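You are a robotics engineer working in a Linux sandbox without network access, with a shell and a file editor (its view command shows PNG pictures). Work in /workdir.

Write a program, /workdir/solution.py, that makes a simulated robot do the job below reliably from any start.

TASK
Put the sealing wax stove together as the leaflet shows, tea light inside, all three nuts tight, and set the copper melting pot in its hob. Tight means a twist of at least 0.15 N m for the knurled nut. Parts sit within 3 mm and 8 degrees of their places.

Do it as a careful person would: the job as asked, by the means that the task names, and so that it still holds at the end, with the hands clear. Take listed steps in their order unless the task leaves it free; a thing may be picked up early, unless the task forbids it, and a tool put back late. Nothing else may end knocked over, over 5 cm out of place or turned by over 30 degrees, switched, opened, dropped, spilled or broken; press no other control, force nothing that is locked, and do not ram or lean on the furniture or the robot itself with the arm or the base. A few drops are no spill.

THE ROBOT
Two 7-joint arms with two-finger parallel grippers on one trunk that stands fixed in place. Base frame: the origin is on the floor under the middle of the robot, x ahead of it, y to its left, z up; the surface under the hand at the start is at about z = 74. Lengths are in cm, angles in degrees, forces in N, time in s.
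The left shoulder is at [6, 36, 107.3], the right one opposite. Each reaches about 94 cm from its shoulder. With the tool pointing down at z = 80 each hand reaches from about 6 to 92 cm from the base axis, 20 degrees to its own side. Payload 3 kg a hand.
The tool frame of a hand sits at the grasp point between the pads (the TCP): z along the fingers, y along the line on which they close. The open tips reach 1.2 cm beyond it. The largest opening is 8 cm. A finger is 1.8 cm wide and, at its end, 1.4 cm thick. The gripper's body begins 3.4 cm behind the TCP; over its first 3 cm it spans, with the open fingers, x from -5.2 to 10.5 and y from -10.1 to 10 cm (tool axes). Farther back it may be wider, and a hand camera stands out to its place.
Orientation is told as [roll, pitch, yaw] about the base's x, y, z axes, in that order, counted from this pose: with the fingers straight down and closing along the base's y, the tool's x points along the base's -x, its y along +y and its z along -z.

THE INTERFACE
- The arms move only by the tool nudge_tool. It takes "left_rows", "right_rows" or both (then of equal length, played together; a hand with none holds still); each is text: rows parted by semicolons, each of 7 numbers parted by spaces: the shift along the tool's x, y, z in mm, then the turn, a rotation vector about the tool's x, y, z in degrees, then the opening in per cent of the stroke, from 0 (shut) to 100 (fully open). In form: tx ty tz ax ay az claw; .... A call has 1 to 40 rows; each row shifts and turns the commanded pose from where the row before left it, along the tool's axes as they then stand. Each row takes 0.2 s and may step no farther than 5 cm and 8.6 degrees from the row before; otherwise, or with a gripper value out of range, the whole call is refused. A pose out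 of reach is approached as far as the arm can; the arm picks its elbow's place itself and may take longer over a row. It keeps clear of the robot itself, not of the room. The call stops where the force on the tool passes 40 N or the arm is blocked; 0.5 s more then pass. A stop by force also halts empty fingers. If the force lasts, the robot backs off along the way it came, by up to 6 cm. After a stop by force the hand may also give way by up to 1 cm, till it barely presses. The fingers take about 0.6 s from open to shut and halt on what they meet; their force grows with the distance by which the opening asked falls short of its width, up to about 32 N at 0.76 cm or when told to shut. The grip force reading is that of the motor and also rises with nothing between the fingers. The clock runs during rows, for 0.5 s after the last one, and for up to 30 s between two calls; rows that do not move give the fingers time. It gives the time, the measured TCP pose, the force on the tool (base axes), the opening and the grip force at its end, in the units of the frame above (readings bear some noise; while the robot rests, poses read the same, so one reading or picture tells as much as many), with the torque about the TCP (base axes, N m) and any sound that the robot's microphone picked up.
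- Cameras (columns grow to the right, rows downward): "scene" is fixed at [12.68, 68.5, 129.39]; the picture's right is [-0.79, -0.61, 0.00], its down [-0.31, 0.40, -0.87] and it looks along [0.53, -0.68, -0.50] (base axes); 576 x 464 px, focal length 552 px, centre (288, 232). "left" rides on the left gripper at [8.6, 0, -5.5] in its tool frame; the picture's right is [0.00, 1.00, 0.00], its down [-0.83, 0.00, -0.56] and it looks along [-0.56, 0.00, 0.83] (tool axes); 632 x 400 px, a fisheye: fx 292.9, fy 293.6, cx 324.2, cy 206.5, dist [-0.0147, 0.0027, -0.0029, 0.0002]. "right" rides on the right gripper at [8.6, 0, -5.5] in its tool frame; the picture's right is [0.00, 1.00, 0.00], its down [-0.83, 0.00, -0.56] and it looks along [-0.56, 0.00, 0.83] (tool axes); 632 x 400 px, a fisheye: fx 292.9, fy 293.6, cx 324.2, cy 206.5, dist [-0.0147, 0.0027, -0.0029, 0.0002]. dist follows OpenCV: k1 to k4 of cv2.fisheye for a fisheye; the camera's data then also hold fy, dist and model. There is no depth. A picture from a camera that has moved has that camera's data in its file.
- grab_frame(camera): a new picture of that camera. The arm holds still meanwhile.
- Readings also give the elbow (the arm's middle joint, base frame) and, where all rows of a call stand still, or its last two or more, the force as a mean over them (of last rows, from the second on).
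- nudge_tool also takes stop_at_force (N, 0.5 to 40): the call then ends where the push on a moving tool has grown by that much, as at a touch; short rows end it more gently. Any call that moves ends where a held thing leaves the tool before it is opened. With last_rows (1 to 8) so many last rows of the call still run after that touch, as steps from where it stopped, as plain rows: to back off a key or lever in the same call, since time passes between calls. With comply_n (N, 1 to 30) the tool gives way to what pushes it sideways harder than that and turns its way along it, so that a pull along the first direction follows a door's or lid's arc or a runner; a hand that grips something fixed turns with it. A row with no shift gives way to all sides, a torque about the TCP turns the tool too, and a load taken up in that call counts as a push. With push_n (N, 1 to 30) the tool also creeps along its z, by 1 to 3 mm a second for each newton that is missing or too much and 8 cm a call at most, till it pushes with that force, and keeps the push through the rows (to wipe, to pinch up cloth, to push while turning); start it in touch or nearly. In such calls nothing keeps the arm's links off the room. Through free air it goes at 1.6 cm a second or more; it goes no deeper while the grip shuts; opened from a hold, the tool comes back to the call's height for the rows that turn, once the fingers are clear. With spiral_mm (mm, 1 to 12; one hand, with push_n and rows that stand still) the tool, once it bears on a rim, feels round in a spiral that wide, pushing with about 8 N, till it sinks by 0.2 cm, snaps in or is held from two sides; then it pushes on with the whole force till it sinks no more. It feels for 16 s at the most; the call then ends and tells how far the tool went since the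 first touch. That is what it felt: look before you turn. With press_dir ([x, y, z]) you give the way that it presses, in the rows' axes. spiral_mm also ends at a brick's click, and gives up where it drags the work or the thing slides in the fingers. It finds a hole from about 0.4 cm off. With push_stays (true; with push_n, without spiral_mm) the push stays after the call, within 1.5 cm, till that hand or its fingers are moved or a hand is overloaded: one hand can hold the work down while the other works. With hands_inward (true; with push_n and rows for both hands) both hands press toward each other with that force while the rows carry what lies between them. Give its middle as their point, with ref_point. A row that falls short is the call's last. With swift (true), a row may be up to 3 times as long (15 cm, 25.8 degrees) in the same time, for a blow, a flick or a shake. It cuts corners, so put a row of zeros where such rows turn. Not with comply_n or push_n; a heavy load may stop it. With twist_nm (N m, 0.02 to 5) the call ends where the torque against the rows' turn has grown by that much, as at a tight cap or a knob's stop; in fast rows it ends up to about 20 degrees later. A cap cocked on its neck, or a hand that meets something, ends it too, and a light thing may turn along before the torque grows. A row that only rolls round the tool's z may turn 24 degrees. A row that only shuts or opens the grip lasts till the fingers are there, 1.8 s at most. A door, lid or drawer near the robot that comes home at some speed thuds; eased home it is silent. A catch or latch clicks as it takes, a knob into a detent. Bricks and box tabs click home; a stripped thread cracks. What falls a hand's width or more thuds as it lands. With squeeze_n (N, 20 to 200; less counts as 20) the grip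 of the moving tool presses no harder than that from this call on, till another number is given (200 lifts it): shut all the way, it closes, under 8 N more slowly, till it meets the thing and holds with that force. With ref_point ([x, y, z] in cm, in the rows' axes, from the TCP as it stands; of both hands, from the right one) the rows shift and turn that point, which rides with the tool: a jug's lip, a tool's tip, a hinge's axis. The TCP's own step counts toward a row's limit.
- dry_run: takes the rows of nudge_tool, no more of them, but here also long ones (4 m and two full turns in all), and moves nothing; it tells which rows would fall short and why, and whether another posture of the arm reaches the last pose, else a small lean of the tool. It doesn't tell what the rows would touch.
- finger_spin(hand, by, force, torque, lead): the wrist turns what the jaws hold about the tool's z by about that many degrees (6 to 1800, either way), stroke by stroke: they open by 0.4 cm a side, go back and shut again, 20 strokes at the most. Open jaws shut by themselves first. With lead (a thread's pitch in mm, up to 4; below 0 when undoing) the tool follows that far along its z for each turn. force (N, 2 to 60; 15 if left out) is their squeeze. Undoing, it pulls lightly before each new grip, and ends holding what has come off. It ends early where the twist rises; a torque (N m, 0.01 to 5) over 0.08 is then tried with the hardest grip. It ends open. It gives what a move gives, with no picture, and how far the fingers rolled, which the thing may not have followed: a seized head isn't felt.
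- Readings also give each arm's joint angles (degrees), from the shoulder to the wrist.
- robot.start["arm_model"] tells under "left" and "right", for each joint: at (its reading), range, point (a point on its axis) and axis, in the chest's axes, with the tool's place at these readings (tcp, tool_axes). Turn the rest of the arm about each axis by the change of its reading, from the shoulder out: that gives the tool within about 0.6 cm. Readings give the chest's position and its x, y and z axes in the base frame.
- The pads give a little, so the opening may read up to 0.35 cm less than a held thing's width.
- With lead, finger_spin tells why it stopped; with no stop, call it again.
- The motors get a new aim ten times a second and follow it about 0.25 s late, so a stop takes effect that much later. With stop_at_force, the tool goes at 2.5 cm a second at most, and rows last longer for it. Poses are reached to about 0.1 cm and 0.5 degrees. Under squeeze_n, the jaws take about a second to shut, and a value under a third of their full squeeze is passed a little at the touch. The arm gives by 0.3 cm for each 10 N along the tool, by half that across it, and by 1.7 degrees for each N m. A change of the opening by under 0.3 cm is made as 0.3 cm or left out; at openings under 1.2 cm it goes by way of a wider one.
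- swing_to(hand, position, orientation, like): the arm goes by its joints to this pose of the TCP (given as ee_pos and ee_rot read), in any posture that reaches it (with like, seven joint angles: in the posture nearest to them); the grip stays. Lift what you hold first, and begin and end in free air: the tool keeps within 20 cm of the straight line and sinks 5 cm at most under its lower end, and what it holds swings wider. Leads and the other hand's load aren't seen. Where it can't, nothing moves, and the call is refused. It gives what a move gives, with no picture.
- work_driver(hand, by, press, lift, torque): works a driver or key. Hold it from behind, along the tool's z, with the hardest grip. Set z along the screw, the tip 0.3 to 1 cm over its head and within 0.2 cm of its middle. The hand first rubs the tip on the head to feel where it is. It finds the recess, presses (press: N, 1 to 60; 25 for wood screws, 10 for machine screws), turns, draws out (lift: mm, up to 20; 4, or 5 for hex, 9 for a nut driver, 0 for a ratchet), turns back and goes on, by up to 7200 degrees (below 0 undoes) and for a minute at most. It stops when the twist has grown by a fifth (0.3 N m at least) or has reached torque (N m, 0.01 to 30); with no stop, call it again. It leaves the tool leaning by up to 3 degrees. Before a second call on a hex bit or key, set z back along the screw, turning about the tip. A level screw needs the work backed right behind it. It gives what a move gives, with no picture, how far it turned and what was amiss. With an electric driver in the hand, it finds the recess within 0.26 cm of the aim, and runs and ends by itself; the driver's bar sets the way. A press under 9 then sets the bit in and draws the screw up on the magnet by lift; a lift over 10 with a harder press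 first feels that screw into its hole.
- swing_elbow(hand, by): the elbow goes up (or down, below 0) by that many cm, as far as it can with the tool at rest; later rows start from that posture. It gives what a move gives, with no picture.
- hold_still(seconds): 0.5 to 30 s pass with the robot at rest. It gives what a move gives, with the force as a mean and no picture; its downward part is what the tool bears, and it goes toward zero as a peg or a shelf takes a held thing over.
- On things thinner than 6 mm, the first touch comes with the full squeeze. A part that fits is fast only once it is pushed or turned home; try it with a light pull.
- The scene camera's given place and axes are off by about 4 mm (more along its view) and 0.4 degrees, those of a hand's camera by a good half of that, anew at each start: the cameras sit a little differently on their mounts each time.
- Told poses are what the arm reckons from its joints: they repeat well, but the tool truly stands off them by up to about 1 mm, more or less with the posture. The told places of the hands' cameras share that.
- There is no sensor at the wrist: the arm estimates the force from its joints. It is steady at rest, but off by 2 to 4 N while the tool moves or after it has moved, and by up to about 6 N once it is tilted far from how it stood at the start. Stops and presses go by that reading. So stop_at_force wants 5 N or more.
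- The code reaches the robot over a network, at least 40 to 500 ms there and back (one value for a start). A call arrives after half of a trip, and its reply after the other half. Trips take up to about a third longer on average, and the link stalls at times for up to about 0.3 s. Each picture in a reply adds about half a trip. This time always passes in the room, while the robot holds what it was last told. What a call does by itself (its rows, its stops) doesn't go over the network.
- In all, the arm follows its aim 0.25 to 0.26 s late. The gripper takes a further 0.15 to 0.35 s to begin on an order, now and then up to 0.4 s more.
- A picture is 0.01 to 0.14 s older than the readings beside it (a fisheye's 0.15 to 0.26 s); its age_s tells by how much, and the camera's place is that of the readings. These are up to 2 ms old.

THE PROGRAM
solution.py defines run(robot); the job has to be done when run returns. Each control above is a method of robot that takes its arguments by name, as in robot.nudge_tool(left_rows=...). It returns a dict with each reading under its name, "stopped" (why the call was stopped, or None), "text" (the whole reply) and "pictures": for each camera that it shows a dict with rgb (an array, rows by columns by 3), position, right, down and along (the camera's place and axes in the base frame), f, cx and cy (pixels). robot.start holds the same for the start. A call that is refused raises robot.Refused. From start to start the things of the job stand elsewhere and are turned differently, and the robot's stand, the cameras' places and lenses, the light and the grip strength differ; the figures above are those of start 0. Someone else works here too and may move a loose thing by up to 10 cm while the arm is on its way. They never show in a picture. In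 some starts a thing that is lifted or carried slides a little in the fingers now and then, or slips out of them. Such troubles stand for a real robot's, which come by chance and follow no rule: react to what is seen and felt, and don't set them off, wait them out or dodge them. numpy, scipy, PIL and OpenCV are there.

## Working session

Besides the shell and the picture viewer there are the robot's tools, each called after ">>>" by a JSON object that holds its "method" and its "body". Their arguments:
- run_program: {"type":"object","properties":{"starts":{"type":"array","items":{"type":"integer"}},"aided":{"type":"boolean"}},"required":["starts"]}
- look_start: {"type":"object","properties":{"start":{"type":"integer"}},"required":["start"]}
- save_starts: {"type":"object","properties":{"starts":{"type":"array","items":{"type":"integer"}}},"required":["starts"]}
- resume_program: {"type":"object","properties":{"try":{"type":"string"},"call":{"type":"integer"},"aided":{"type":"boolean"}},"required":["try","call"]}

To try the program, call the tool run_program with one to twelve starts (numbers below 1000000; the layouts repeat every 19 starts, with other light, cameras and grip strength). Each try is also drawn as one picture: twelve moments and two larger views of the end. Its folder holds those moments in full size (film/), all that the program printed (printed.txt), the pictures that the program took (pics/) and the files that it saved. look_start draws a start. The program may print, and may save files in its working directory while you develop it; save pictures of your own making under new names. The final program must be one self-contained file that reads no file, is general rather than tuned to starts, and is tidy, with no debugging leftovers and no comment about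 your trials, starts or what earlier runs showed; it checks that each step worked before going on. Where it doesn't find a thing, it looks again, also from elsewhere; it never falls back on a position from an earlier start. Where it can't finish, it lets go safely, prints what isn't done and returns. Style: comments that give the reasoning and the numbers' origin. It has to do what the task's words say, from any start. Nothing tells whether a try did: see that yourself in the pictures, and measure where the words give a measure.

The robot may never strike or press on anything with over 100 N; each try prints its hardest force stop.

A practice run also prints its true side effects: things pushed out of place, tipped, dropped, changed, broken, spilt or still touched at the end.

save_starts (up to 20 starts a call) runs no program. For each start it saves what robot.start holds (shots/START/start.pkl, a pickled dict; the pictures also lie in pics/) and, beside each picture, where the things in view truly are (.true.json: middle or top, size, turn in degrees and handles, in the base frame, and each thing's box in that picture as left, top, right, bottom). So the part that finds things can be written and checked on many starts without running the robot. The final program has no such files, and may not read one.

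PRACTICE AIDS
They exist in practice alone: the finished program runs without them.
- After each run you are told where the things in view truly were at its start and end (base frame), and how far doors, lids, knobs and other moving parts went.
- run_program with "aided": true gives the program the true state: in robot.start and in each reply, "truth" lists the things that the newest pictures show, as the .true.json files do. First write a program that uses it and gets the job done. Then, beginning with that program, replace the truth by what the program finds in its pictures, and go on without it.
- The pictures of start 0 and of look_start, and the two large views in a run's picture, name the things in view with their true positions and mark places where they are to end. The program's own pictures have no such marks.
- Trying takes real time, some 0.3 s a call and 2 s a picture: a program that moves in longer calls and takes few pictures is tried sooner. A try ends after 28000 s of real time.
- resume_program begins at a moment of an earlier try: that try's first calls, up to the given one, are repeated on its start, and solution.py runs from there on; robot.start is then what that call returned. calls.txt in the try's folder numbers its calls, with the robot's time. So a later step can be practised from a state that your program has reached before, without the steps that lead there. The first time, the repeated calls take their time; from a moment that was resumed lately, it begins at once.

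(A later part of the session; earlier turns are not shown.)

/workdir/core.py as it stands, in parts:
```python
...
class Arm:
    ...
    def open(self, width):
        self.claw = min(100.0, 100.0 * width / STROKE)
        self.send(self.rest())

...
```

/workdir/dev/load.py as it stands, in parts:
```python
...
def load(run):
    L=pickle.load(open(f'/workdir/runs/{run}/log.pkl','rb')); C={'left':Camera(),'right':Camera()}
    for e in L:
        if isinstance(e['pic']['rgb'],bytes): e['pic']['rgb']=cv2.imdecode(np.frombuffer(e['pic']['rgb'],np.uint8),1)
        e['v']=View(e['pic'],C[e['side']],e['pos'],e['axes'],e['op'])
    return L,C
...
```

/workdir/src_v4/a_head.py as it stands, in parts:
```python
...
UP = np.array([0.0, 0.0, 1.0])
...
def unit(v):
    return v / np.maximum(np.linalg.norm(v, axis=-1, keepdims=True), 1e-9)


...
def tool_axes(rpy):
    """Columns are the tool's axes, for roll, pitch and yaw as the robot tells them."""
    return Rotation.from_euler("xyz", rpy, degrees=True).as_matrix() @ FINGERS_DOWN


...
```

```bash
cd /workdir && sed -n 331,800p src/e_job.py
```

```text
        spots = self.board.point(*np.mgrid[-13:10, -35:36].reshape(2, -1).astype(float))
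        columns = np.array(self.obstacles(but=part))
        free = (span(spots[:, None], columns) - columns[:, 3]).min(1) > part.radius + 2.5
        free &= (self.board.inset(spots) > part.radius + 1.2) & (span(spots, arm.shoulder) < 76)
        free &= span(spots, self.site) > part.radius + 12.5
        return spots[free][np.argsort(span(spots[free], part.middle))]

    def shift(self, part):
        """Moves a part that lies askew, far off or in the way to a better place."""
        for arm in sorted(self.arms, key=lambda a: span(part.middle, a.shoulder)):
            grasp = self.choose_grasp(arm, part, ANY_PITCH)
            if grasp:
                spots = self.free_spots(arm, part)
                self.pick(self.use(arm), part, grasp)
                return self.stand(arm, spots)
        raise Mishap(f"the {part.kind} cannot be gripped where it lies")

    def take(self, kind):
        """Ends with a part of this kind in a hand, gripped as the stove needs it."""
        for _ in range(5):
            parts = [p for p in self.loose if p.kind == kind]
            if not parts:
                raise Mishap(f"no {kind} is to be seen")
            part = min(parts, key=lambda p: span(p.pos, self.base.pos))
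            arm = self.best_arm(part.middle)
            self.examine(arm, part)
            grasp = self.choose_grasp(arm, part, GRIPS[kind].pitches) if part.tilt < 8 else None
            if grasp:
                self.pick(arm, part, grasp)
                return arm
            self.shift(part)
        raise Mishap(f"the {kind} would not come to lie well")

    # ------------------------------------------------------------ the steps

    def choose_site(self):
        """Where to build: flat on the board, and with every stud in upright reach of both hands."""
        def fit_for_work(spots, overhang, reach):
            plate = self.board.point(*RACK)
            near = np.max([span(spots, arm.shoulder) for arm in self.arms], 0) < reach
            return near & (self.board.inset(spots) > 6.6 - overhang) & (span(spots, plate) > 13.5)

        chosen_before = self.site is not None and span(self.site, self.base.pos) < 1.5
        if chosen_before or (self.base.tilt < 1.5 and fit_for_work(self.base.pos, 0.7, 74.0)):
            return self.base.pos
        spots = self.board.point(*np.mgrid[-8:8:0.5, -30:30:0.5].reshape(2, -1))
        spots = spots[fit_for_work(spots, 0.0, 74.5)]
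        if not len(spots):
            raise Mishap("there is no place to build that both hands reach")
        cost = np.max([span(spots, arm.shoulder) for arm in self.arms], 0) / 5
        for part in self.loose:
            gap = span(spots, part.middle) - part.radius
            cost += (gap < 8.5) * (20 if part.kind == "plate" else 2) + ramp(gap, 12, 8.5)
        return spots[cost.argmin()]

    def set_base(self):
        """Clears the site and stands the base on it. Parts that lie askew are stood up while there is room."""
        def troubles(part):
            return part.tilt > 8 or span(part.middle, self.site) - part.radius < 8.5 - 1.5 * (part.kind == "plate")

        self.site = self.choose_site()
        for part in list(filter(troubles, self.loose)):
            self.examine(self.best_arm(part.middle), part)
            if troubles(part):
                self.shift(part)
        if span(self.site, self.base.pos) > 0.5:
            arm = self.best_arm(self.base.pos)
            self.examine(arm, self.base)
            grasp = self.choose_grasp(arm, self.base, (0, -8, -16, -24))
            if grasp is None:
                raise Mishap("the base cannot be gripped where it stands")
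            self.pick(arm, self.base, grasp)
            self.stand(arm, [self.site])
            self.calibrate()

    def placing_yaw(self, arm, kind, seat):
        """The tool's yaw for seating the held part."""
        if kind == "plate":             # its holes over the studs
            yaws = seat.yaw - self.held.carried(LEVEL, righted(self.held)).yaw + np.arange(0, 360, 120)
        elif kind == "tea light":       # the camera's stalk over one stud, the body between the others
            yaws = seat.yaw + np.arange(60, 360, 120)
        elif kind == "pot":             # each finger 30 degrees from the nearest nut
            yaws = seat.yaw + np.arange(0, 360, 60)
        else:
            yaws = np.arange(0, 360, 15)
        obstacles = self.obstacles()
        if kind == "plate":
            obstacles = [c for c in obstacles if span(np.array(c), seat.pos) > 5]
        elif COUNT[kind] == 3:
            obstacles = [c for c in obstacles if span(np.array(c), seat.pos) > 0.5]

        def cost(yaw):
            room = self.room(arm, *tool_for(self.held, seat.pos, yaw), arm.opening + 0.6, obstacles)
            return abs(nearest(yaw - bearing(seat.pos - arm.shoulder), 0)) / 180 - 4 * min(room, 0.4)
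        return min(yaws, key=cost)

    def lower_onto(self, arm, kind, stud):
        """Brings the held part over its place and lowers it by feel; tells whether it went home."""
        seat = self.seat(kind, stud)
        self.unsure = kind, stud
        self.carry(arm, at_height(seat.pos, CARRY), self.placing_yaw(arm, kind, seat))
        # Seen from here, the stove's place shares the arm's own error with the held part's.
        self.locate([self.watch(arm)], (9, 7, 5, 3, 2, 2))
        seat = self.seat(kind, stud)
        yaw = self.placing_yaw(arm, kind, seat)
        # The holes have 0.8 mm of play and the studs a point, so steps of 1.5 mm leave no gap.
        for hop in [LEVEL, *(0.15 * heading(yaw + np.array([0, 180, 90, 270])))]:
            arm.move(*tool_for(self.held, at_height(seat.pos + hop, CARRY), yaw), step=1.0, exact=True)
            for force, short in ((6, 0.15), (9, SHORT[kind])):
                if arm.feel(*tool_for(self.held, seat.pos + hop - 0.25 * UP, yaw), step=0.3, force=force):
                    self.watch(arm, in_touch=True)
                bottom = self.held.carried(arm.pos, arm.axes).pos[2]
                if bottom < seat.pos[2] + short:
                    return True
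                if bottom > max(BOARD + ENTRY[kind] - 0.5, seat.pos[2] + SHORT[kind] + 0.1):
                    break               # it bears on the rim or the stud's tip
            arm.move(*tool_for(self.held, at_height(seat.pos + hop, CARRY), yaw), step=1.0)
        self.unsure = None
        return False

    def is_seated(self, arm, kind, stud):
        seat = self.seat(kind, stud)
        local = self.base.local(seat.pos)
        # A plate may wedge on its studs a little high; the nuts will press it down.
        if not self.confirm(arm, (kind, stud), seat, 0.7 if kind == "plate" else 0.35):
            return False
        self.mounted[kind, stud], self.unsure = local, None
        return True

    def mount(self, kind, stud):
        if self.unsure and self.is_seated(self.best_arm(self.base.pos), kind, stud):
            return
        arm = self.take(kind)
        if any(self.lower_onto(arm, kind, stud) for _ in range(2)):
            self.release(arm, 0.25 if kind == "pot" else 0.55)
        else:
            self.put_down()         # perhaps an earlier one has the place already
        if not self.is_seated(arm, kind, stud):
            raise Mishap(f"the {kind} does not sit in its place")

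    # ------------------------------------------------------------ the nuts

    def nut_tcp(self, stud):
        """The fingertips are 0.4 over the plate, so the pads cover the knurl all the way down."""
        return self.base.point(STUDS[stud] + UP * (HOB + 1.6))

    def around_nut(self, arm, stud, yaw):
        """Brings the open fingers down round a nut."""
        tcp, rpy = self.nut_tcp(stud), np.array([0.0, 0.0, yaw])
        arm.claw = 100 * AROUND_NUT / STROKE
        arm.travel(tcp + 2.5 * UP, rpy, exact=True)
        if arm.feel(tcp, rpy, force=7) and arm.pos[2] > tcp[2] + 0.3:
            raise Mishap("the fingers met something on their way down to the nut")

    def stroke(self, arm, stud, start, end, squeeze):
        """Takes a new grip on the nut and turns from one yaw to another; gives the twist at the end.

        The arm's torque reading drifts as it moves, but not as the fingers open, so the step in
        it is the twist.
        """
        if abs(arm.rpy[2] - start) > 1.5:
            arm.roll(arm.rpy[2] - start)
        if np.linalg.norm(arm.pos - self.nut_tcp(stud)) > 0.15 or np.abs(arm.rpy[:2]).max() > 1:
            arm.move(self.nut_tcp(stud), (0, 0, start))
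        arm.shut(squeeze)
        if abs(arm.opening - GRIPS["nut"].width) > 0.3:
            raise Mishap("the fingers did not close on the nut")
        if arm.roll(start - end):
            raise Mishap("the hand met something while it turned the nut")
        twist = arm.reading("torque")[2]
        arm.open(AROUND_NUT)
        return twist - arm.reading("torque")[2]

    def run_down(self, stud):
        """Turns a nut till it is over a turn from the plate. If it bit, it would spin the stove along."""
        key = "nut", stud
        arm = min(self.arms, key=lambda a: span(a.pos, self.base.pos))      # it saw the stove last
        if arm.slack(self.nut_tcp(stud), LEVEL) < 0.7:
            arm = self.best_arm(self.nut_tcp(stud))
        turns = (self.mounted[key][2] - HOB) / PITCH - 1.2
        if turns > 0.2:
            strokes = int(turns * 360 / 260) + 1
            sweep = turns * 360 / strokes
            start = arm.mid_yaw(self.nut_tcp(stud)) + sweep / 2
            self.around_nut(self.use(arm), stud, start)
            for _ in range(strokes):
                self.mounted[key] = self.mounted[key] - UP * PITCH * sweep / 360
                self.stroke(arm, stud, start, start - sweep, 26)
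        if not self.confirm(arm, key, Part("nut", self.base.point(self.mounted[key])), 0.8):
            raise Mishap("the nut is not to be seen on its stud")

    def plan_hold(self, stud):
        """Which hand turns the nut and through which yaws, and how the other holds the stove.

        The holding hand leans far away from the turning one, camera outward, and presses on
        another nut with the edge of its shut fingertips. There a pillar bears the push; anywhere
        else it would tip the loose plate against the turning nut and jam it.
        """
        tcp, plans = self.nut_tcp(stud), []
        for other in {0, 1, 2} - {stud}:
            spot = self.base.point(self.mounted["nut", other] + UP * 1.4)
            obstacles = [c for c in self.obstacles() if span(np.array(c), spot) > 0.5]
            for worker, helper in (self.arms, self.arms[::-1]):
                if worker.slack(tcp, LEVEL) < 0.7:
                    continue
                yaws = worker.mid_yaw(tcp) + np.arange(-130, 131, 10)
                for outward in helper.sign * np.arange(50, 151, 10):
                    aside = abs(nearest(outward - bearing(spot - tcp), 0))
                    # With the hand in line with its forearm, the elbow would swing far out.
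                    across = abs(nearest(outward - bearing(helper.shoulder - spot), 0))
                    for pitch in (-62, -52) if aside < 50 else ():
                        rpy = np.array([0.0, pitch, outward + 180])
                        press = spot - tool_axes(rpy) @ (0.9, 0, 1.2)
                        if self.room(helper, press, rpy, 0.0, obstacles) < 0.6:
                            continue
                        free = hand_gaps(hand_points(press, rpy, 0.0), tcp, yaws) > 1.0
                        runs = np.split(np.arange(len(yaws)), np.flatnonzero(np.diff(free)) + 1)
                        for low, high in (yaws[r[[0, -1]]] for r in runs if free[r[0]] and len(r) > 4):
                            merit = min(high - low, 90) + 5 * min(worker.slack(tcp, LEVEL), 4)
                            merit -= aside / 3 + abs(abs(outward) - 105) / 2 + 1.5 * max(0, 50 - across)
                            plans.append((merit, Hold(worker, low, high, helper, press, rpy)))
        if not plans:
            raise Mishap("the stove cannot be held where it stands")
        return max(plans, key=lambda plan: plan[0])[1]

    def turn_tight(self, stud, hold):
        """Turns the nut home with long strokes, and proves its twist with short ones.

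        Once it is home the pads slip over the knurl's twelve ridges. The twist is greatest, 0.25 N m
        or more, just as they start up a ridge; so the short strokes go step by step over a whole one.
        """
        def twist(start, end):
            if abs(hold.helper.pos[2] - hold.press[2]) > 0.7:
                raise Mishap("the holding hand does not rest on its nut")
            return self.stroke(hold.worker, stud, start, end, 200)

        for angle in (540, 180, 180, 180, 180):
            for _ in range(int(np.ceil(angle / (hold.high - hold.low)))):
                twist(hold.high, hold.low)
            for start in hold.low + np.arange(36, 0, -3):
                if all(twist(start, start - 3) > TIGHT for _ in range(2)):
                    twist(hold.high, hold.low)      # as far as the pads can take it
                    return
        raise Mishap("the nut does not come tight")

    def tighten(self, stud):
        self.inspect(self.use(self.plan_hold(stud).worker))
        hold = self.plan_hold(stud)
        worker, helper, press, rpy = hold.worker, self.use(hold.helper), hold.press, hold.rpy
        # The holding hand leans only once it is over the stove, which keeps its elbow off the wall.
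        way = [(at_height(press, 95.0), rpy * UP), (press + 7 * UP, rpy)]
        helper.raise_elbow()
        helper.claw = 0.0
        helper.move(press + 1.2 * UP, rpy, via=way, exact=True)
        try:
            helper.feel(press - 0.6 * UP, rpy, step=0.2)
            helper.send(helper.rest(3), push_n=12, push_stays=True, press_dir=(helper.axes.T @ -UP).round(3).tolist())
            self.around_nut(worker, stud, (hold.low + hold.high) / 2)
            self.turn_tight(stud, hold)
            self.mounted["nut", stud] = STUDS[stud] + UP * HOB
        finally:
            worker.open(AROUND_NUT)
            worker.travel(worker.home, LEVEL)
            helper.move(helper.pos + 1.5 * UP, step=0.5)
            helper.move(helper.home, LEVEL, via=way[::-1])

    # ------------------------------------------------------------ the whole

    def raise_hands(self):
        self.still_held()
        for arm in self.arms:
            if arm.pos[2] < TRAVEL - 1:
                if arm is not self.holder and arm.claw == 0 and arm.opening > 0.3:
                    arm.open(arm.opening + 1.0)
                arm.move(at_height(arm.pos, TRAVEL), step=1.5)

    def put_down(self):
        if self.still_held():
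            arm, part = self.use(self.holder), self.held.carried(self.holder.pos, self.holder.axes)
            self.stand(arm, [self.site] if part.kind == "base" else self.free_spots(arm, part))
            self.unsure = None

    def recover(self, aside):
        """Looks at everything anew and empties the hands."""
        self.raise_hands()
        if self.held and self.held.kind == "base":
            self.put_down()
        self.survey(aside)
        self.put_down()
        if self.site is not None and len(self.mounted) < 2 and not self.unsure:
            self.set_base()             # till it has pillars, a base that was moved can be fetched back

    def attempt(self, name, step, *details):
        """Does a step. After a mishap it looks round and tries again, from ever other viewpoints."""
        for count, aside in enumerate((0, 0, 1, -1, 0.5, 0)):
            try:
                if count or self.site is None:
                    self.recover(aside)
                return step(*details)
            except Mishap as mishap:
                print(f"{name}: {mishap}")
        raise GiveUp(name)

    def steps(self):
        """The leaflet's order."""
        steps = [("base", self.set_base), ("tea light", self.mount, "tea light", 0)]
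        steps += [(f"pillar {k + 1}", self.mount, "pillar", k) for k in range(3)]
        steps += [("hob plate", self.mount, "plate", 0)]
        for k in range(3):
            steps += [(f"nut {k + 1}", self.mount, "nut", k), (f"running down nut {k + 1}", self.run_down, k)]
        steps += [(f"tightening nut {k + 1}", self.tighten, k) for k in range(3)]
        return steps + [("melting pot", self.mount, "pot", 0)]


def run(robot):
    job = Job(robot)
    steps = job.steps()
    try:
        while steps:
            job.attempt(*steps[0])
            steps.pop(0)
    except GiveUp:
        pass
    try:
        job.raise_hands()
        job.put_down()
        job.use(None)
    except Mishap as mishap:
        print(f"taking the hands away: {mishap}")
    print("Not done: " + ", ".join(step[0] for step in steps) if steps else "The stove is built.")
```

```bash
cd /workdir && ls && ls dev && cat dev/hook.py dev/kin.py dev/seq.py dev/ed.py dev/load.py; ls runs 2>/dev/null | tail -20
```

```text
__pycache__
build.sh
core.py
dev
layouts.txt
pics
runs
shots
solution.py
src
src_v1
src_v2
src_v3
src_v4
start0
tab.py
c2.py
col.py
collect.py
e1.py
e2.py
e3.py
e4.py
e40.py
e5.py
e6.py
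ed.py
final_025.py
final_032.py
glare.pkl
glare_cases.pkl
glare_oth.pkl
hook.py
kin.py
lib0.py
load.py
m1.py
m2.py
mess.py
mont.py
o.png
pp.sh
reg.py
res79.py
res79b.py
seq.py
sum.py
t1.py
t10.py
t11.py
t12.py
t13.py
t14.py
t15.py
t16.py
t17.py
t18.py
t19.py
t2.py
t20.py
t21.py
t22.py
t23.py
t24.py
t25.py
t26.py
t27.py
t28.py
t29.py
t3.py
t30.py
t31.py
t32.py
t33.py
t34.py
t35.py
t36.py
t37.py
t38.py
t39.py
t4.py
t40.py
t41.py
t42.py
t5.py
t6.py
t7.py
t8.py
t9.py
tw.sh
vis0.py
x1.py
x2.py
xbase.py

# ======== development hooks
import pickle,traceback
_MAXCALLS=2500;_E=[];_LOG=[];_T=[None];_TAG=[''];_J=[None];_F=open('trace.txt','w')
_K={'base':'stove base','tea light':'tea light','pillar':'brass pillar','plate':'hob plate','nut':'knurled nut','pot':'copper melting pot'}
np.set_printoptions(precision=2,suppress=True,linewidth=200)
def _p(*a): print('%6.1f'%_J[0].readings['time'],*a,file=_F,flush=True)
def _tr(part):
    T=[t for t in _T[0] or [] if t['name']==_K[part.kind]]
    if not T: return 'no truth'
    m=part.point(UP*{'base':4.15,'tea light':.8}.get(part.kind,part.height/2)); t=min(T,key=lambda t:np.linalg.norm(t['centre']-m))
    return 'err %s tilt %.0f/%d'%(m-t['centre'],part.tilt,t['tilt'])+(' dyaw %.1f'%((part.yaw-t['yaw']-90+60)%120-60) if part.kind in('base','plate') else '')
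class _Spy:
    def __init__(s,r): s.r=r; s.start=r.start; s.n=0
    def __getattr__(s,n):
        f=getattr(s.r,n)
        if n=='Refused': return f
        def g(**k):
            if s.n>_MAXCALLS: raise KeyboardInterrupt('too many calls')
            r=f(**k); s.n+=1
            if n!='grab_frame': _E.append((s.n,n,r['time'],{q:r[q] for q in r if q.endswith(('elbow','angles','ee_pos','ee_rot'))}))
            if n=='swing_elbow': _p('  elbow',k['hand'],r[k['hand']+'_elbow'])
            if n=='grab_frame': _T[0]=r.get('truth')
            else:
                x=[l for l in r['text'].split('\n') if not l.startswith(('time','left_','right_','chest')) and 'joints allow' not in l and l.strip()]
                if r['stopped'] or r.get('sound'): _p('  #%d'%s.n,'STOP' if r['stopped'] else '',(r['stopped'] or '').replace('stopped in ','').replace('the force on the tool changed by as much','force')[:22 if 'force on' in (r['stopped'] or '') else 200],r.get('sound',''))
                elif x and any('short' in l or 'sound' in l or 'hear' in l for l in x): _p('  #%d'%s.n,str(x)[:200])
            return r
        return g
_SUP=[0];_FIT=[0];_fit=fit
def fit(*a,**k):
    r=_fit(*a,**k); _SUP[0]=r.support; _FIT[0]=r; return r
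_vi=View.__init__
def _vinit(s,pic,cam,tcp,axes,op):
    _vi(s,pic,cam,tcp,axes,op); J=_J[0]
    p=dict(pic); p['rgb']=cv2.imencode('.png',pic['rgb'])[1].tobytes()
    _LOG.append(dict(tag=_TAG[0],pic=p,side='left' if cam is J.arms[0].camera else 'right',pos=tcp,axes=axes,op=op,truth=_T[0],err=cam.error.copy(),pine=cam.pine,t=J.readings['time'],call=J.robot.n,
      held=J.held and (J.held.kind,J.held.pos.copy(),J.held.axes.copy()),base=J.base and (J.base.pos,J.base.axes),mounted=dict(J.mounted)))
View.__init__=_vinit
def _wrap(name,after=None,before=None,cls=None):
    cls=cls or Job; f=getattr(cls,name)
    def g(s,*a,**k):
        old=_TAG[0]
        if name in('overview','calibrate','examine','inspect','watch','pick'): _TAG[0]=name
        if before: before(s,*a,**k)
        try: r=f(s,*a,**k)
        except Mishap as e:
            if not getattr(e,'seen',0): e.seen=1; _p('!! MISHAP in',name,e,'pic',len(_LOG)-1,'call',_J[0].robot.n,[(x.pos,x.rpy,x.opening) for x in _J[0].arms])
            raise
        finally: _TAG[0]=old
        if after: after(s,r,*a,**k)
        return r
    setattr(cls,name,g)
_wrap('overview')
_wrap('attempt',before=lambda s,n,*a,**k:_p('==',n,'call',s.robot.n))
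_wrap('survey',lambda s,r,*a:_p('survey',' '.join('%s(%.0f,%.0f|%.2f%s)'%(p.kind[:3],*p.pos[:2],p.support,' t%d'%p.tilt if p.tilt>5 else '') for p in s.loose)))
_wrap('calibrate',lambda s,r:_p('calib',[np.r_[a.camera.error[:3],np.degrees(a.camera.error[3:])] for a in s.arms],_tr(s.base)))
_wrap('examine',lambda s,r,a,p:_p(' examine',a.side,p.kind,p.pos,_tr(p)))
_wrap('inspect',lambda s,r,a,*x:_p(' inspect',a.side,'%.2f'%_SUP[0],s.base.pos[:2],'%.0f'%s.base.yaw,_tr(s.base)))
_wrap('confirm',lambda s,r,a,k,st,*x,**kw:_p(' confirm',k,r,'%.2f'%_SUP[0],_FIT[0].pos-st.pos))
_H=[None]
_wrap('watch',lambda s,r,a,**k:_p(' watch pic',len(_LOG)-1,'op %.2f'%a.opening,'' if s.held is _H[0] else 'SLIDE %s'%(s.held.pos-_H[0].pos),_tr(s.held.carried(a.pos,a.axes))),before=lambda s,a,**k:_H.__setitem__(0,s.held))
_wrap('locate',lambda s,r,v,re:len(v)==1 and _p(' locate %.2f'%_SUP[0],_tr(s.base)))
_wrap('pick',lambda s,r,a,p,g:_p(' picked, hover support %.2f'%_SUP[0]),before=lambda s,a,p,g:_p(' pick',p.kind,g.tcp,g.rpy))
_wrap('choose_site',lambda s,r:_p(' site',r,'base',s.base.pos))
_wrap('stand',lambda s,r,a,sp:_p(' stood at',a.pos))
_wrap('lower_onto',lambda s,r,a,k,st:_p(' lowered',r,a.pos,a.rpy,'high %.2f'%(s.held.carried(a.pos,a.axes).pos[2]-s.seat(k,st).pos[2])))
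_wrap('plan_hold',lambda s,r,st:_p(' hold',r.worker.side,r.press,r.rpy,r.low.round(),r.high.round()))
def _nut(s):
    if not _T[0]: return ''
    J=_J[0]; J.robot.grab_frame(camera=s.side); b=[t for t in _T[0] if t['name']=='stove base']; n=[t for t in _T[0] if t['name']=='knurled nut']
    if not b or not n: return ''
    n=min(n,key=lambda t:np.linalg.norm(t['centre']-s.pos)); return 'nut %s rel %d base %d'%(n['centre']-s.pos,(n['yaw']-b[0]['yaw'])%360,b[0]['yaw'])
_N=[0]
def _stroke(s,r,a,st,start,end,sq):
    _N[0]+=1; _p('  stroke %.0f twist %.2f'%(start-end,r),a.reading('force'),_nut(a) if sq>100 or _N[0]%7==0 else '')
_wrap('stroke',_stroke)
_wrap('feel',lambda s,r,p,*a,**k:_J[0].held and _p('  feel',r,'left %.2f'%(s.pos[2]-p[2]),s.reading('force'),s.reading('torque')),cls=Arm)
for _n in('move','feel','send'): _wrap(_n,cls=Arm)
for _n in('run_down','tighten','mount','set_base','take','shift','recover'): _wrap(_n)
_ji=Job.__init__
def _jinit(s,r): _ji(s,r); _J[0]=s
Job.__init__=_jinit
_run=run
def run(robot):
    try: _run(_Spy(robot))
    except BaseException: print(traceback.format_exc()[-700:])
    finally: pickle.dump(_LOG,open('log.pkl','wb')); pickle.dump(_E,open('arms.pkl','wb'))
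_run2=run
def run(robot):
    try: _run2(robot)
    finally:
        y=np.array([e[3]['right_elbow'][1] for e in _E]); print('min right elbow y %.1f at call %d; swings %d'%(y.min(),_E[y.argmin()][0],sum(e[1]=='swing_elbow' for e in _E)))
import pickle,numpy as np
from scipy.spatial.transform import Rotation as R
np.set_printoptions(precision=1,suppress=True,linewidth=220)
S=pickle.load(open('/workdir/shots/0/start.pkl','rb')); CH=np.array([0,0,107.3])
FD=np.diag([-1.,1,-1])
class Kin:
    def __init__(s,side):
        m=S['arm_model'][side]; s.at=np.array(m['at']); s.pt=np.array(m['point'])+CH; s.ax=np.array(m['axis']); s.ax/=np.linalg.norm(s.ax,axis=1)[:,None]
        s.tcp=np.array(m['tcp'])+CH; s.T=np.array(m['tool_axes']).T; s.rng=np.array(m['range']); s.sign=1 if side=='left' else -1
    def fk(s,q):
        M=np.eye(3); t=np.zeros(3); P=[];A=[]
        for i in range(7):
            p=M@s.pt[i]+t; a=M@s.ax[i]; P.append(p);A.append(a)
            r=R.from_rotvec(a*np.radians(q[i]-s.at[i])).as_matrix(); M=r@M; t=r@(t-p)+p
        return M@s.tcp+t,M@s.T,np.array(P),np.array(A)
    def jac(s,q):
        x,T,P,A=s.fk(q); return x,T,np.vstack([np.cross(A,x-P).T/100,A.T]),P
    def step(s,q,p,T,W=np.ones(7)):
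        for _ in range(3):
            x,T0,J,P=s.jac(q); e=np.r_[(p-x)/100,R.from_matrix(T@T0.T).as_rotvec()]
            q=q+np.degrees(W*(J.T@np.linalg.solve((J*W)@J.T+1e-6*np.eye(6),e)))
        return q
    def null(s,q,d):
        x,T,J,P=s.jac(q); n=np.linalg.svd(J)[2][-1]; 
        o0=s.out(q); n*=np.sign(s.out(q+n*.1)-o0); return s.step(q+n*d,x,T)
    def out(s,q):
        P=s.fk(q)[2]; u=np.cross([0,0,1],P[4]-P[0]); return s.sign*(P[3]-P[0])@u/np.linalg.norm(u)
def axes(rpy): return R.from_euler('xyz',rpy,degrees=True).as_matrix()@FD
import sys,glob,json,os,numpy as np
run=sys.argv[1]; a,b=map(int,sys.argv[2:4])
calls=[l.split() for l in open(f'/workdir/runs/{run}/calls.txt') if l[0].isdigit()]
pics=sorted(glob.glob(f'/workdir/runs/{run}/pics/*.json'))
g=[c for c in calls if c[-1]=='grab_frame']
print(len(g),len(pics))
pics=pics[len(pics)-len(g):]
k=0;last=0
for c in calls:
    s=''
    if c[-1]=='grab_frame':
        j=json.load(open(pics[k])); s=os.path.basename(pics[k])+' '+str(np.round(j['position'],1))+str(np.round(j['along'],2)); k+=1
    if a<=int(c[0])<=b: print(c[0],c[1],'%.1f'%(float(c[1])-last),c[-1][:11],s)
    last=float(c[1])
def sub(p,pairs):
    s=open(p).read()
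    for a,b in pairs:
        assert s.count(a)==1,(p,a[:60],s.count(a))
        s=s.replace(a,b)
    open(p,'w').write(s)
def between(p,a,b,new):
    s=open(p).read(); i=s.index(a); j=s.index(b,i); open(p,'w').write(s[:i]+new+s[j:])
import sys,pickle,glob,time,os
sys.path.insert(0,'/workdir/dev')
from mont import mont
exec(open('/workdir/src/a_head.py').read()+open('/workdir/src/b_vision.py').read())
np.set_printoptions(precision=2,suppress=True,linewidth=200)
KIND={'stove base':'base','tea light':'tea light','brass pillar':'pillar','hob plate':'plate','knurled nut':'nut','copper melting pot':'pot'}
def load(run):
    L=pickle.load(open(f'/workdir/runs/{run}/log.pkl','rb')); C={'left':Camera(),'right':Camera()}
    for e in L:
        if isinstance(e['pic']['rgb'],bytes): e['pic']['rgb']=cv2.imdecode(np.frombuffer(e['pic']['rgb'],np.uint8),1)
        e['v']=View(e['pic'],C[e['side']],e['pos'],e['axes'],e['op'])
    return L,C
def truth(e,kind,near=None):
    T=[t for t in e['truth'] or [] if KIND.get(t['name'])==kind]
    if near is not None: T.sort(key=lambda t:np.linalg.norm(np.array(t['centre'])-near))
    return T
def show(v,parts,size=140,scale=2,at=None):
    im=cv2.resize((255*(v.lens['rgb'][:,:,::-1]/255.)**0.75).astype(np.uint8),None,fx=scale,fy=scale,interpolation=cv2.INTER_CUBIC)
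    for p in parts:
        P=p.outline(v.eye)[0]; P=P[v.sees(P)]
        for u in v.project(P): cv2.circle(im,tuple(((u+0.5)*scale*16-8).astype(int).tolist()),12,(0,255,0),-1,cv2.LINE_AA,4)
    if size is None: return im
    c=(v.project(parts[0].middle if at is None else at)*scale).astype(int); s=size*scale//2
    im=np.pad(im,((s,s),(s,s),(0,0))); c=np.clip(c,0,[632*scale,400*scale]); return im[c[1]:c[1]+2*s,c[0]:c[0]+2*s].copy()
def calib(L,C,verbose=False):
    S=[e['v'] for e in L if e['tag']=='survey']
    b=recognise(S,'base',patches(S,'base',np.array([70,-3.]),24,54)[0]); out=[]
    for s in ('left','right'):
        V=[e['v'] for e in L if e['tag']=='calib' and e['side']==s]
        q=fit(b.placed(at_height(b.pos,BOARD),about_z(b.yaw)),V,np.array([2,2,1e-3,.03,.03,.3]),(10,8,6,4,3,2,2,2),calibrate=True); out.append(q)
        T=truth(L[0],'base')[0]
        if verbose: print('  ',s,len(V),'sup %.2f'%q.support,q.pos-T['centre']+[0,0,4.1],'tilt %.1f dyaw %.1f'%(q.tilt,(q.yaw-T['yaw']-90+60)%120-60),C[s].error[:3],np.degrees(C[s].error[3:]))
    return S,out
033_start75
033_start77
033_start79
034_start75
035_start75
036_start79
037_start79
038_start79
039_start75
039_start77
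039_start81
039_start82
039_start83
039_start84
039_start85
039_start86
039_start87
039_start88
039_start89
039_start90
```

```bash
cd /workdir && cat runs/039_start88/trace.txt | head -60; python - <<'E'
import pickle,numpy as np
np.set_printoptions(precision=1,suppress=True,linewidth=200)
E=pickle.load(open('runs/039_start88/arms.pkl','rb'))
for e in E:
    if 30<=e[0]<=56:
        d=e[3]; print(e[0],e[1][:6],'L',d['left_ee_pos'],d['left_ee_rot'],d['left_joint angles'],d['left_elbow'],'| R',d['right_ee_pos'],d['right_ee_rot'],d['right_joint angles'],d['right_elbow'])
S=pickle.load(open('shots/0/start.pkl','rb'))
print(S['arm_model'])
E
```

```text
   0.0 == base call 0
  18.3   elbow left [34.82, 26.6, 119.48]
  31.5 calib [array([-0.22,  0.01, -0.31, -0.38,  0.31,  0.04]), array([-0.24,  0.21,  0.09, -0.15,  0.28,  0.2 ])] err [-0.07  0.06  0.05] tilt 0/0 dyaw -0.8
  31.5 survey pla(69,20|0.83) tea(67,-30|0.93) pot(78,-32|0.82) nut(60,-24|0.82 t58) nut(60,-16|0.85 t58) pil(69,-2|0.77) pil(73,33|0.79) nut(81,12|0.57) pil(78,20|0.71)
  31.5  site [66.88 -0.13 74.9 ] base [78.33 -0.34 74.9 ]
  31.5   elbow right [34.29, -25.89, 120.11]
  69.5  examine right nut [ 60.   -24.23  74.72] err [-0.06  0.08  0.04] tilt 53/49
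  69.5  pick nut [ 58.61 -24.2   75.86] [  0.    48.   178.55]
  88.7  picked, hover support 0.89
  90.8   #40 ['right hand out of reach, approached as far as the arm can: row 3 (row 3: joint 5, 6 at its end (1 is at the shoulder); short by 0.5 cm and 6.0 degrees)']
  92.3   #41 ['right hand out of reach, approached as far as the arm can: row 1 (row 1: joint 5, 6 at its end (1 is at the shoulder); short by 0.3 cm and 3.0 degrees)']
  93.2   #42 ['right hand out of reach, approached as far as the arm can: row 1 (row 1: joint 5, 6 at its end (1 is at the shoulder); short by 0.3 cm and 3.0 degrees)']
  94.0 !! MISHAP in move the hand did not get to its place pic 12 call 42 [(array([ 56.06,  36.06, 102.01]), array([ 0. , -0.1, -0.4]), 8.0), (array([ 61.05, -24.58,  79.91]), array([ -0.3,  12.1, 178.6]), 2.39)]
  94.0   #43 ['right hand out of reach, approached as far as the arm can: row 2 (row 2: joint 5, 6 at its end (1 is at the shoulder); short by 0.8 cm and 1.0 degrees)']
  95.0   #44 ['right hand out of reach, approached as far as the arm can: row 2 (row 2: joint 5, 6 at its end (1 is at the shoulder); short by 0.8 cm and 1.0 degrees)']
  96.0   #45 ['right hand out of reach, approached as far as the arm can: row 2 (row 2: joint 5, 6 at its end (1 is at the shoulder); short by 1.5 cm and 1.0 degrees)']
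  97.0 !! MISHAP in move the hand did not get to its place pic 12 call 45 [(array([ 56.07,  36.06, 102.  ]), array([ 0. , -0.1, -0.4]), 8.0), (array([ 60.7 , -24.67,  83.06]), array([ -0.8,  13.1, 178.5]), 2.39)]
  97.0   #46 ['right hand out of reach, approached as far as the arm can: row 2 (row 2: joint 5, 6 at its end (1 is at the shoulder); short by 1.0 cm and 0.0 degrees)']
  98.0   #47 ['right hand out of reach, approached as far as the arm can: row 2 (row 2: joint 5, 6 at its end (1 is at the shoulder); short by 1.5 cm and 1.0 degrees)']
  99.0   #48 ['right hand out of reach, approached as far as the arm can: row 2 (row 2: joint 5, 6 at its end (1 is at the shoulder); short by 1.3 cm and 1.0 degrees)']
 100.0 !! MISHAP in move the hand did not get to its place pic 12 call 48 [(array([ 56.07,  36.05, 102.  ]), array([ 0. , -0.1, -0.4]), 8.0), (array([ 60.39, -24.76,  85.01]), array([ -1. ,  14.5, 178.5]), 2.39)]
 100.0   #49 ['right hand out of reach, approached as far as the arm can: row 2 (row 2: joint 5, 6 at its end (1 is at the shoulder); short by 0.9 cm and 1.0 degrees)']
 101.0   #50 ['right hand out of reach, approached as far as the arm can: row 2 (row 2: joint 5, 6 at its end (1 is at the shoulder); short by 0.9 cm and 1.0 degrees)']
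 102.0   #51 ['right hand out of reach, approached as far as the arm can: row 1 (row 1: joint 5, 6 at its end (1 is at the shoulder); short by 0.8 cm and 1.0 degrees)']
 102.9 !! MISHAP in move the hand did not get to its place pic 12 call 51 [(array([ 56.06,  36.06, 102.01]), array([ 0. , -0.1, -0.4]), 8.0), (array([ 60.05, -24.84,  87.21]), array([ -1.2,  15.9, 178.4]), 2.39)]
 104.3   #54 ['right hand out of reach, approached as far as the arm can: row 2 (row 2: joint 5, 6 at its end (1 is at the shoulder); short by 0.5 cm and 4.0 degrees)']
 105.5   #55 ['right hand out of reach, approached as far as the arm can: row 2 (row 2: joint 5, 6 at its end (1 is at the shoulder); short by 1.0 cm and 8.0 degrees)']
 106.5   #56 ['right hand out of reach, approached as far as the arm can: row 2 (row 2: joint 5, 6 at its end (1 is at the shoulder); short by 1.0 cm and 8.0 degrees)']
 107.5   #57 ['right hand out of reach, approached as far as the arm can: row 2 (row 2: joint 5, 6 at its end (1 is at the shoulder); short by 1.0 cm and 8.0 degrees)']
 108.5   #58 ['right hand out of reach, approached as far as the arm can: row 1 (row 1: joint 5, 6 at its end (1 is at the shoulder); short by 0.3 cm and 2.0 degrees)']
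 109.3   #59 ['right hand out of reach, approached as far as the arm can: row 1 (row 1: joint 5, 6 at its end (1 is at the shoulder); short by 0.3 cm and 2.0 degrees)']
 110.3   #60 ['right hand out of reach, approached as far as the arm can: row 2 (row 2: joint 5, 6 at its end (1 is at the shoulder); short by 0.7 cm and 6.0 degrees)']
 111.3   #61 ['right hand out of reach, approached as far as the arm can: row 2 (row 2: joint 5, 6 at its end (1 is at the shoulder); short by 0.7 cm and 6.0 degrees)']
 112.3 !! MISHAP in move the hand did not get to its place pic 13 call 61 [(array([ 57.53,  32.02, 101.97]), array([0.1, 0. , 7.6]), 8.0), (array([ 58.8 , -23.58,  89.42]), array([ -3.8,  17.8, 157.5]), 2.39)]
 113.4   #64 ['right hand out of reach, approached as far as the arm can: row 2 (row 2: joint 5, 6 at its end (1 is at the shoulder); short by 0.6 cm and 6.0 degrees)']
 114.6   #65 ['right hand out of reach, approached as far as the arm can: row 2 (row 2: joint 5, 6 at its end (1 is at the shoulder); short by 0.6 cm and 6.0 degrees)']
 115.6   #66 ['right hand out of reach, approached as far as the arm can: row 1 (row 1: joint 5, 6 at its end (1 is at the shoulder); short by 0.3 cm and 3.0 degrees)']
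 116.4   #67 ['right hand out of reach, approached as far as the arm can: row 1 (row 1: joint 5, 6 at its end (1 is at the shoulder); short by 0.2 cm and 3.0 degrees)']
 117.2   #68 ['right hand out of reach, approached as far as the arm can: row 1 (row 1: joint 5, 6 at its end (1 is at the shoulder); short by 0.3 cm and 3.0 degrees)']
 118.0   #69 ['right hand out of reach, approached as far as the arm can: row 1 (row 1: joint 5, 6 at its end (1 is at the shoulder); short by 0.3 cm and 3.0 degrees)']
 118.8 !! MISHAP in move the hand did not get to its place pic 14 call 69 [(array([ 56.  ,  29.96, 102.03]), array([0. , 0.1, 0.2]), 8.0), (array([ 58.02, -23.13,  90.81]), array([ -6.6,  18.6, 146.7]), 2.39)]
 120.2   #71 ['right hand out of reach, approached as far as the arm can: row 1 (row 1: joint 5, 6 at its end (1 is at the shoulder); short by 0.5 cm and 3.0 degrees)']
 121.1   #72 ['right hand out of reach, approached as far as the arm can: row 1 (row 1: joint 5, 6 at its end (1 is at the shoulder); short by 1.3 cm and 3.0 degrees)']
 121.9   #73 ['right hand out of reach, approached as far as the arm can: row 1 (row 1: joint 5, 6 at its end (1 is at the shoulder); short by 1.3 cm and 3.0 degrees)']
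 122.7 !! MISHAP in move the hand did not get to its place pic 14 call 73 [(array([ 56.01,  36.02, 101.97]), array([0. , 0.1, 0.2]), 8.0), (array([ 58.19, -23.19,  90.22]), array([ -7. ,  17.4, 146.6]), 2.39)]
30 nudge_ L [56.08, 36.06, 101.98] [0.0, -0.1, -0.4] [-0.3, -4.5, 0.3, 132.0, 0.0, 52.5, -0.5] [11.69, 36.0, 139.49] | R [58.92, -24.06, 87.97] [-0.2, 10.0, 15.2] [14.9, 19.6, -2.1, 120.9, 0.1, 49.4, -2.5] [23.81, -31.61, 134.31]
31 nudge_ L [56.08, 36.07, 101.98] [0.0, -0.1, -0.4] [-0.3, -4.5, 0.3, 132.0, 0.0, 52.5, -0.5] [11.69, 36.0, 139.49] | R [58.82, -24.14, 87.99] [0.1, 19.2, 55.5] [17.4, 21.9, -1.6, 116.9, -13.8, 57.0, -30.5] [24.6, -30.4, 133.49]
32 nudge_ L [56.07, 36.06, 101.98] [0.0, -0.1, -0.4] [-0.3, -4.5, 0.3, 132.0, 0.0, 52.5, -0.5] [11.69, 36.0, 139.49] | R [58.73, -24.22, 88.09] [-0.2, 30.2, 101.3] [20.8, 18.8, -1.2, 124.4, -40.6, 49.2, -51.3] [22.89, -29.8, 134.49]
33 nudge_ L [56.07, 36.05, 101.99] [0.0, -0.1, -0.4] [-0.3, -4.5, 0.3, 132.0, 0.0, 52.5, -0.5] [11.69, 36.0, 139.49] | R [58.68, -24.17, 87.97] [0.0, 41.5, 149.5] [21.5, 14.2, -6.9, 135.1, -91.2, 26.7, -50.5] [21.01, -31.19, 135.9]
34 nudge_ L [56.07, 36.07, 101.99] [0.0, -0.1, -0.4] [-0.3, -4.5, 0.3, 132.0, 0.0, 52.5, -0.5] [11.69, 36.0, 139.49] | R [58.59, -24.2, 82.02] [-0.2, 47.9, 178.1] [13.3, 22.8, -0.5, 131.4, -152.9, 23.6, -15.0] [25.4, -31.5, 133.2]
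36 nudge_ L [56.08, 36.05, 101.99] [0.0, -0.1, -0.4] [-0.3, -4.5, 0.3, 132.0, 0.0, 52.5, -0.5] [11.69, 36.0, 139.49] | R [58.66, -24.24, 75.85] [-0.2, 47.9, 178.6] [13.4, 32.2, 0.2, 128.5, -157.5, 29.5, -9.8] [29.21, -30.49, 129.71]
37 nudge_ L [56.08, 36.06, 101.98] [0.0, -0.1, -0.4] [-0.3, -4.5, 0.3, 132.0, 0.0, 52.5, -0.5] [11.69, 36.0, 139.49] | R [58.65, -24.24, 75.86] [-0.2, 47.9, 178.6] [13.4, 32.1, 0.2, 128.5, -157.5, 29.5, -9.8] [29.1, -30.5, 129.71]
38 nudge_ L [56.08, 36.06, 101.98] [0.0, -0.1, -0.4] [-0.3, -4.5, 0.3, 132.0, 0.0, 52.5, -0.5] [11.69, 36.0, 139.49] | R [58.65, -24.24, 76.87] [-0.2, 47.9, 178.6] [13.5, 30.6, 0.0, 129.1, -157.0, 28.5, -10.4] [28.51, -30.6, 130.3]
39 nudge_ L [56.07, 36.04, 102.01] [0.0, -0.1, -0.4] [-0.3, -4.6, 0.3, 132.0, 0.0, 52.5, -0.5] [11.69, 36.0, 139.49] | R [60.76, -24.41, 80.17] [0.3, 18.7, 178.8] [39.9, 44.9, -38.8, 104.8, -128.5, -27.2, -28.9] [29.9, -22.8, 125.2]
40 nudge_ L [56.08, 36.04, 102.0] [0.0, -0.1, -0.4] [-0.3, -4.5, 0.3, 132.0, 0.0, 52.5, -0.5] [11.69, 36.0, 139.49] | R [61.12, -24.47, 80.14] [-0.3, 12.1, 178.7] [23.4, 45.5, -16.0, 91.9, -163.9, -32.8, 1.8] [32.7, -26.92, 123.81]
41 nudge_ L [56.06, 36.05, 102.0] [0.0, 0.0, -0.4] [-0.3, -4.5, 0.3, 132.0, 0.0, 52.5, -0.5] [11.69, 36.0, 139.49] | R [61.05, -24.58, 79.99] [-0.3, 12.1, 178.6] [23.3, 45.4, -16.0, 92.2, -163.8, -32.6, 1.6] [32.69, -27.0, 123.8]
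42 nudge_ L [56.06, 36.06, 102.01] [0.0, -0.1, -0.4] [-0.3, -4.6, 0.3, 132.0, 0.0, 52.5, -0.5] [11.69, 36.0, 139.49] | R [61.05, -24.58, 79.91] [-0.3, 12.1, 178.6] [23.3, 45.6, -16.0, 92.1, -163.8, -32.5, 1.6] [32.69, -27.0, 123.8]
43 nudge_ L [56.05, 36.06, 102.0] [0.0, 0.0, -0.4] [-0.3, -4.5, 0.3, 132.0, 0.0, 52.5, -0.5] [11.69, 36.0, 139.49] | R [60.87, -24.6, 81.24] [-0.8, 12.4, 178.6] [23.3, 43.6, -16.2, 93.4, -163.7, -32.9, 1.2] [32.19, -27.2, 124.7]
44 nudge_ L [56.06, 36.06, 102.0] [0.0, -0.1, -0.4] [-0.3, -4.5, 0.3, 132.0, 0.0, 52.5, -0.5] [11.69, 36.0, 139.49] | R [60.69, -24.66, 82.4] [-0.8, 13.1, 178.6] [23.9, 41.6, -16.6, 95.0, -163.8, -32.6, 1.1] [31.6, -27.3, 125.71]
45 nudge_ L [56.07, 36.06, 102.0] [0.0, -0.1, -0.4] [-0.3, -4.6, 0.3, 132.0, 0.0, 52.5, -0.5] [11.69, 36.0, 139.49] | R [60.7, -24.67, 83.06] [-0.8, 13.1, 178.5] [24.1, 41.0, -17.0, 95.0, -163.9, -33.2, 1.2] [31.31, -27.3, 126.01]
46 nudge_ L [56.07, 36.05, 102.0] [0.0, 0.0, -0.4] [-0.3, -4.5, 0.3, 132.0, 0.0, 52.5, -0.5] [11.69, 36.0, 139.49] | R [60.6, -24.69, 83.85] [-0.9, 13.8, 178.5] [24.5, 39.5, -17.3, 96.2, -164.0, -32.8, 1.2] [30.9, -27.39, 126.67]
47 nudge_ L [56.07, 36.06, 102.0] [0.0, 0.0, -0.4] [-0.3, -4.6, 0.3, 132.0, 0.0, 52.5, -0.5] [11.69, 36.0, 139.49] | R [60.47, -24.68, 84.51] [-0.9, 13.8, 178.5] [24.9, 38.7, -17.7, 96.5, -164.1, -33.3, 1.3] [30.48, -27.41, 126.99]
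48 nudge_ L [56.07, 36.05, 102.0] [0.0, -0.1, -0.4] [-0.3, -4.5, 0.3, 132.0, 0.0, 52.5, -0.5] [11.69, 36.0, 139.49] | R [60.39, -24.76, 85.01] [-1.0, 14.5, 178.5] [25.1, 37.6, -17.9, 97.6, -164.2, -32.6, 1.2] [30.2, -27.52, 127.51]
49 nudge_ L [56.06, 36.05, 102.0] [0.0, -0.1, -0.4] [-0.3, -4.5, 0.3, 132.0, 0.0, 52.5, -0.5] [11.69, 36.0, 139.49] | R [60.22, -24.75, 86.3] [-1.1, 15.2, 178.5] [25.8, 35.7, -18.6, 98.7, -164.5, -32.7, 1.3] [29.5, -27.6, 128.4]
50 nudge_ L [56.07, 36.05, 102.0] [0.0, 0.0, -0.4] [-0.3, -4.5, 0.3, 132.0, 0.0, 52.5, -0.5] [11.69, 36.0, 139.49] | R [60.26, -24.8, 86.72] [-1.5, 15.5, 178.4] [25.7, 35.1, -18.5, 99.1, -164.3, -32.6, 1.0] [29.31, -27.7, 128.71]
51 nudge_ L [56.06, 36.06, 102.01] [0.0, -0.1, -0.4] [-0.3, -4.6, 0.3, 132.0, 0.0, 52.5, -0.5] [11.69, 36.0, 139.49] | R [60.05, -24.84, 87.21] [-1.2, 15.9, 178.4] [26.4, 34.2, -19.1, 99.9, -164.7, -32.5, 1.5] [28.9, -27.69, 129.09]
52 nudge_ L [57.45, 32.0, 101.97] [0.1, 0.0, 7.6] [1.6, -1.9, 2.9, 128.9, 0.0, 53.1, 12.1] [13.2, 35.41, 139.17] | R [60.05, -24.83, 87.21] [-1.2, 15.9, 178.4] [26.4, 34.1, -19.1, 99.9, -164.7, -32.5, 1.4] [28.9, -27.69, 129.09]
54 nudge_ L [57.46, 32.0, 101.96] [0.1, 0.0, 7.6] [1.6, -1.9, 2.9, 128.9, 0.0, 53.1, 12.0] [13.2, 35.41, 139.17] | R [60.0, -24.86, 87.98] [-1.2, 15.9, 178.4] [26.8, 33.4, -19.6, 100.0, -164.8, -33.2, 1.5] [28.61, -27.7, 129.4]
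55 nudge_ L [57.53, 32.01, 101.97] [0.1, 0.0, 7.6] [1.6, -1.8, 2.9, 128.7, 0.0, 53.1, 12.0] [13.19, 35.39, 139.11] | R [59.82, -24.63, 88.11] [-1.5, 16.6, 174.9] [29.4, 33.1, -21.8, 100.8, -164.7, -32.5, 5.6] [28.1, -27.11, 129.6]
56 nudge_ L [57.53, 32.01, 101.97] [0.1, 0.0, 7.6] [1.6, -1.8, 2.9, 128.7, 0.0, 53.1, 12.0] [13.19, 35.39, 139.11] | R [59.61, -24.37, 88.33] [-2.0, 16.8, 171.1] [31.6, 32.9, -23.8, 101.3, -164.3, -32.4, 9.6] [27.81, -26.5, 129.68]
{'left': {'at': [10.62, -1.38, 6.2, 124.11, 0.17, 57.24, 16.79], 'range': [[-164.0, 164.0], [-99.0, 99.0], [-164.0, 164.0], [6.0, 174.0], [-164.0, 164.0], [-33.0, 179.0], [-209.0, 119.0]], 'point': [[6.0, 36.0, 0.0], [6.0, 36.0, 0.0], [5.25, 36.14, 31.59], [13.15, 33.75, 31.79], [48.35, 23.15, 17.96], [48.35, 23.15, 17.96], [56.78, 20.62, 7.26]], 'axis': [[0.0, 0.0, -1.0], [0.1844, 0.9829, 0.0], [0.0237, -0.0044, -0.9997], [0.2893, 0.9572, 0.0026], [-0.8056, 0.242, 0.5408], [0.2878, 0.9577, 0.0002], [-0.0004, -0.0001, 1.0]], 'slides': [False, False, False, False, False, False, False], 'tcp': [56.78, 20.62, -2.74], 'tool_axes': [[-1.0, -0.0011, -0.0004], [-0.0011, 1.0, 0.0001], [0.0004, 0.0001, -1.0]]}, 'right': {'at': [19.9, -6.15, 5.37, 129.99, 0.71, 56.14, 24.85], 'range': [[-164.0, 164.0], [-99.0, 99.0], [-164.0, 164.0], [6.0, 174.0], [-164.0, 164.0], [-33.0, 179.0], [-209.0, 119.0]], 'point': [[6.0, -36.0, 0.0], [6.0, -36.0, 0.0], [2.82, -37.15, 31.42], [10.24, -33.65, 32.3], [43.3, -18.22, 17.75], [43.3, -18.22, 17.75], [51.28, -14.52, 7.05]], 'axis': [[0.0, 0.0, 1.0], [-0.3404, 0.9403, 0.0], [-0.1007, -0.0364, 0.9943], [-0.4264, 0.9045, -0.01], [0.7534, 0.349, -0.5573], [-0.4201, 0.9075, 0.0003], [-0.0002, 0.0003, -1.0]], 'slides': [False, False, False, False, False, False, False], 'tcp': [51.28, -14.52, -2.95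], 'tool_axes': [[-1.0, 0.0002, 0.0002], [0.0002, 1.0, 0.0003], [-0.0002, 0.0003, -1.0]]}}
```

```bash
cd /workdir && cat > dev/t43.py <<'E'
import pickle,glob,numpy as np
exec(open('src/a_head.py').read())
np.set_printoptions(precision=0,suppress=True,linewidth=200)
def est(side,p,rpy):
    sh=np.array([6,36. if side=='left' else -36,107.3]); z=tool_axes(rpy)[:,2]
    d=p-20.7*z-sh; out=unit(d*[1,1,0]); side_=np.cross(UP,out)
    n=unit(d-(d@z)*z)
    w=d-8.8*unit(out-(out@z)*z)
    D=np.linalg.norm(w); g=np.degrees(np.arccos(np.clip((D*D+39.3**2-32.7**2)/(2*D*39.3),-1,1)))
    dep=np.radians(np.degrees(np.arcsin(-w[2]/D))+g+12.1)
    f=np.cos(dep)*out-np.sin(dep)*UP; nn=-np.sin(dep)*out-np.cos(dep)*UP
    return np.degrees(np.arctan2(z@side_,z@nn)),np.degrees(np.arccos(z@f)),90-np.degrees(dep),np.degrees(np.arcsin(z@out)),np.degrees(np.arcsin(z@side_))
for f in sorted(glob.glob('runs/0[23]*/arms.pkl')):
    E=pickle.load(open(f,'rb')); last={}
    for e in E:
        d=e[3]
        for s in('left','right'):
            if s+'_joint angles' not in d: continue
            q=np.array(d[s+'_joint angles']); p=np.array(d[s+'_ee_pos']); r=np.array(d[s+'_ee_rot'])
            if (abs(q[4])>110 or q[5]<0) and p[2]<85 and (s not in last or np.abs(last[s]-q).max()>25) and 'start88' not in f:
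                last[s]=q; print(f[5:17],e[0],s[0],p,r,q[4:],np.array(est(s,p,r)))
E
python dev/t43.py | awk 'NR%2==0' | head -70
```

```text
020_start6/a 78 r [59. -5. 81.] [  0.  65. 173.] [-123.   52.  -23.] [-126.   61.    6.   34.  -46.]
021_start7/a 177 r [ 70. -10.  78.] [  -0.   48. -154.] [-152.   12.  -58.] [173.  32.  16.  47.   4.]
026_start58/ 438 r [66. -4. 85.] [  1. -62.  60.] [ 118.   29. -154.] [128.  50.  18.  40.  37.]
026_start63/ 655 l [62. 13. 85.] [  0. -62. -40.] [ 149.   40. -159.] [-154.   57.    5.   53.  -22.]
031_start50/ 59 r [ 59. -16.  82.] [ -0.  40. 178.] [-126.   14.  -36.] [-145.   33.    8.   34.  -18.]
039_start86/ 673 l [61. -9. 85.] [  0. -62. -80.] [ -2.  -4. -82.] [-114.   50.   24.   33.  -44.]
```

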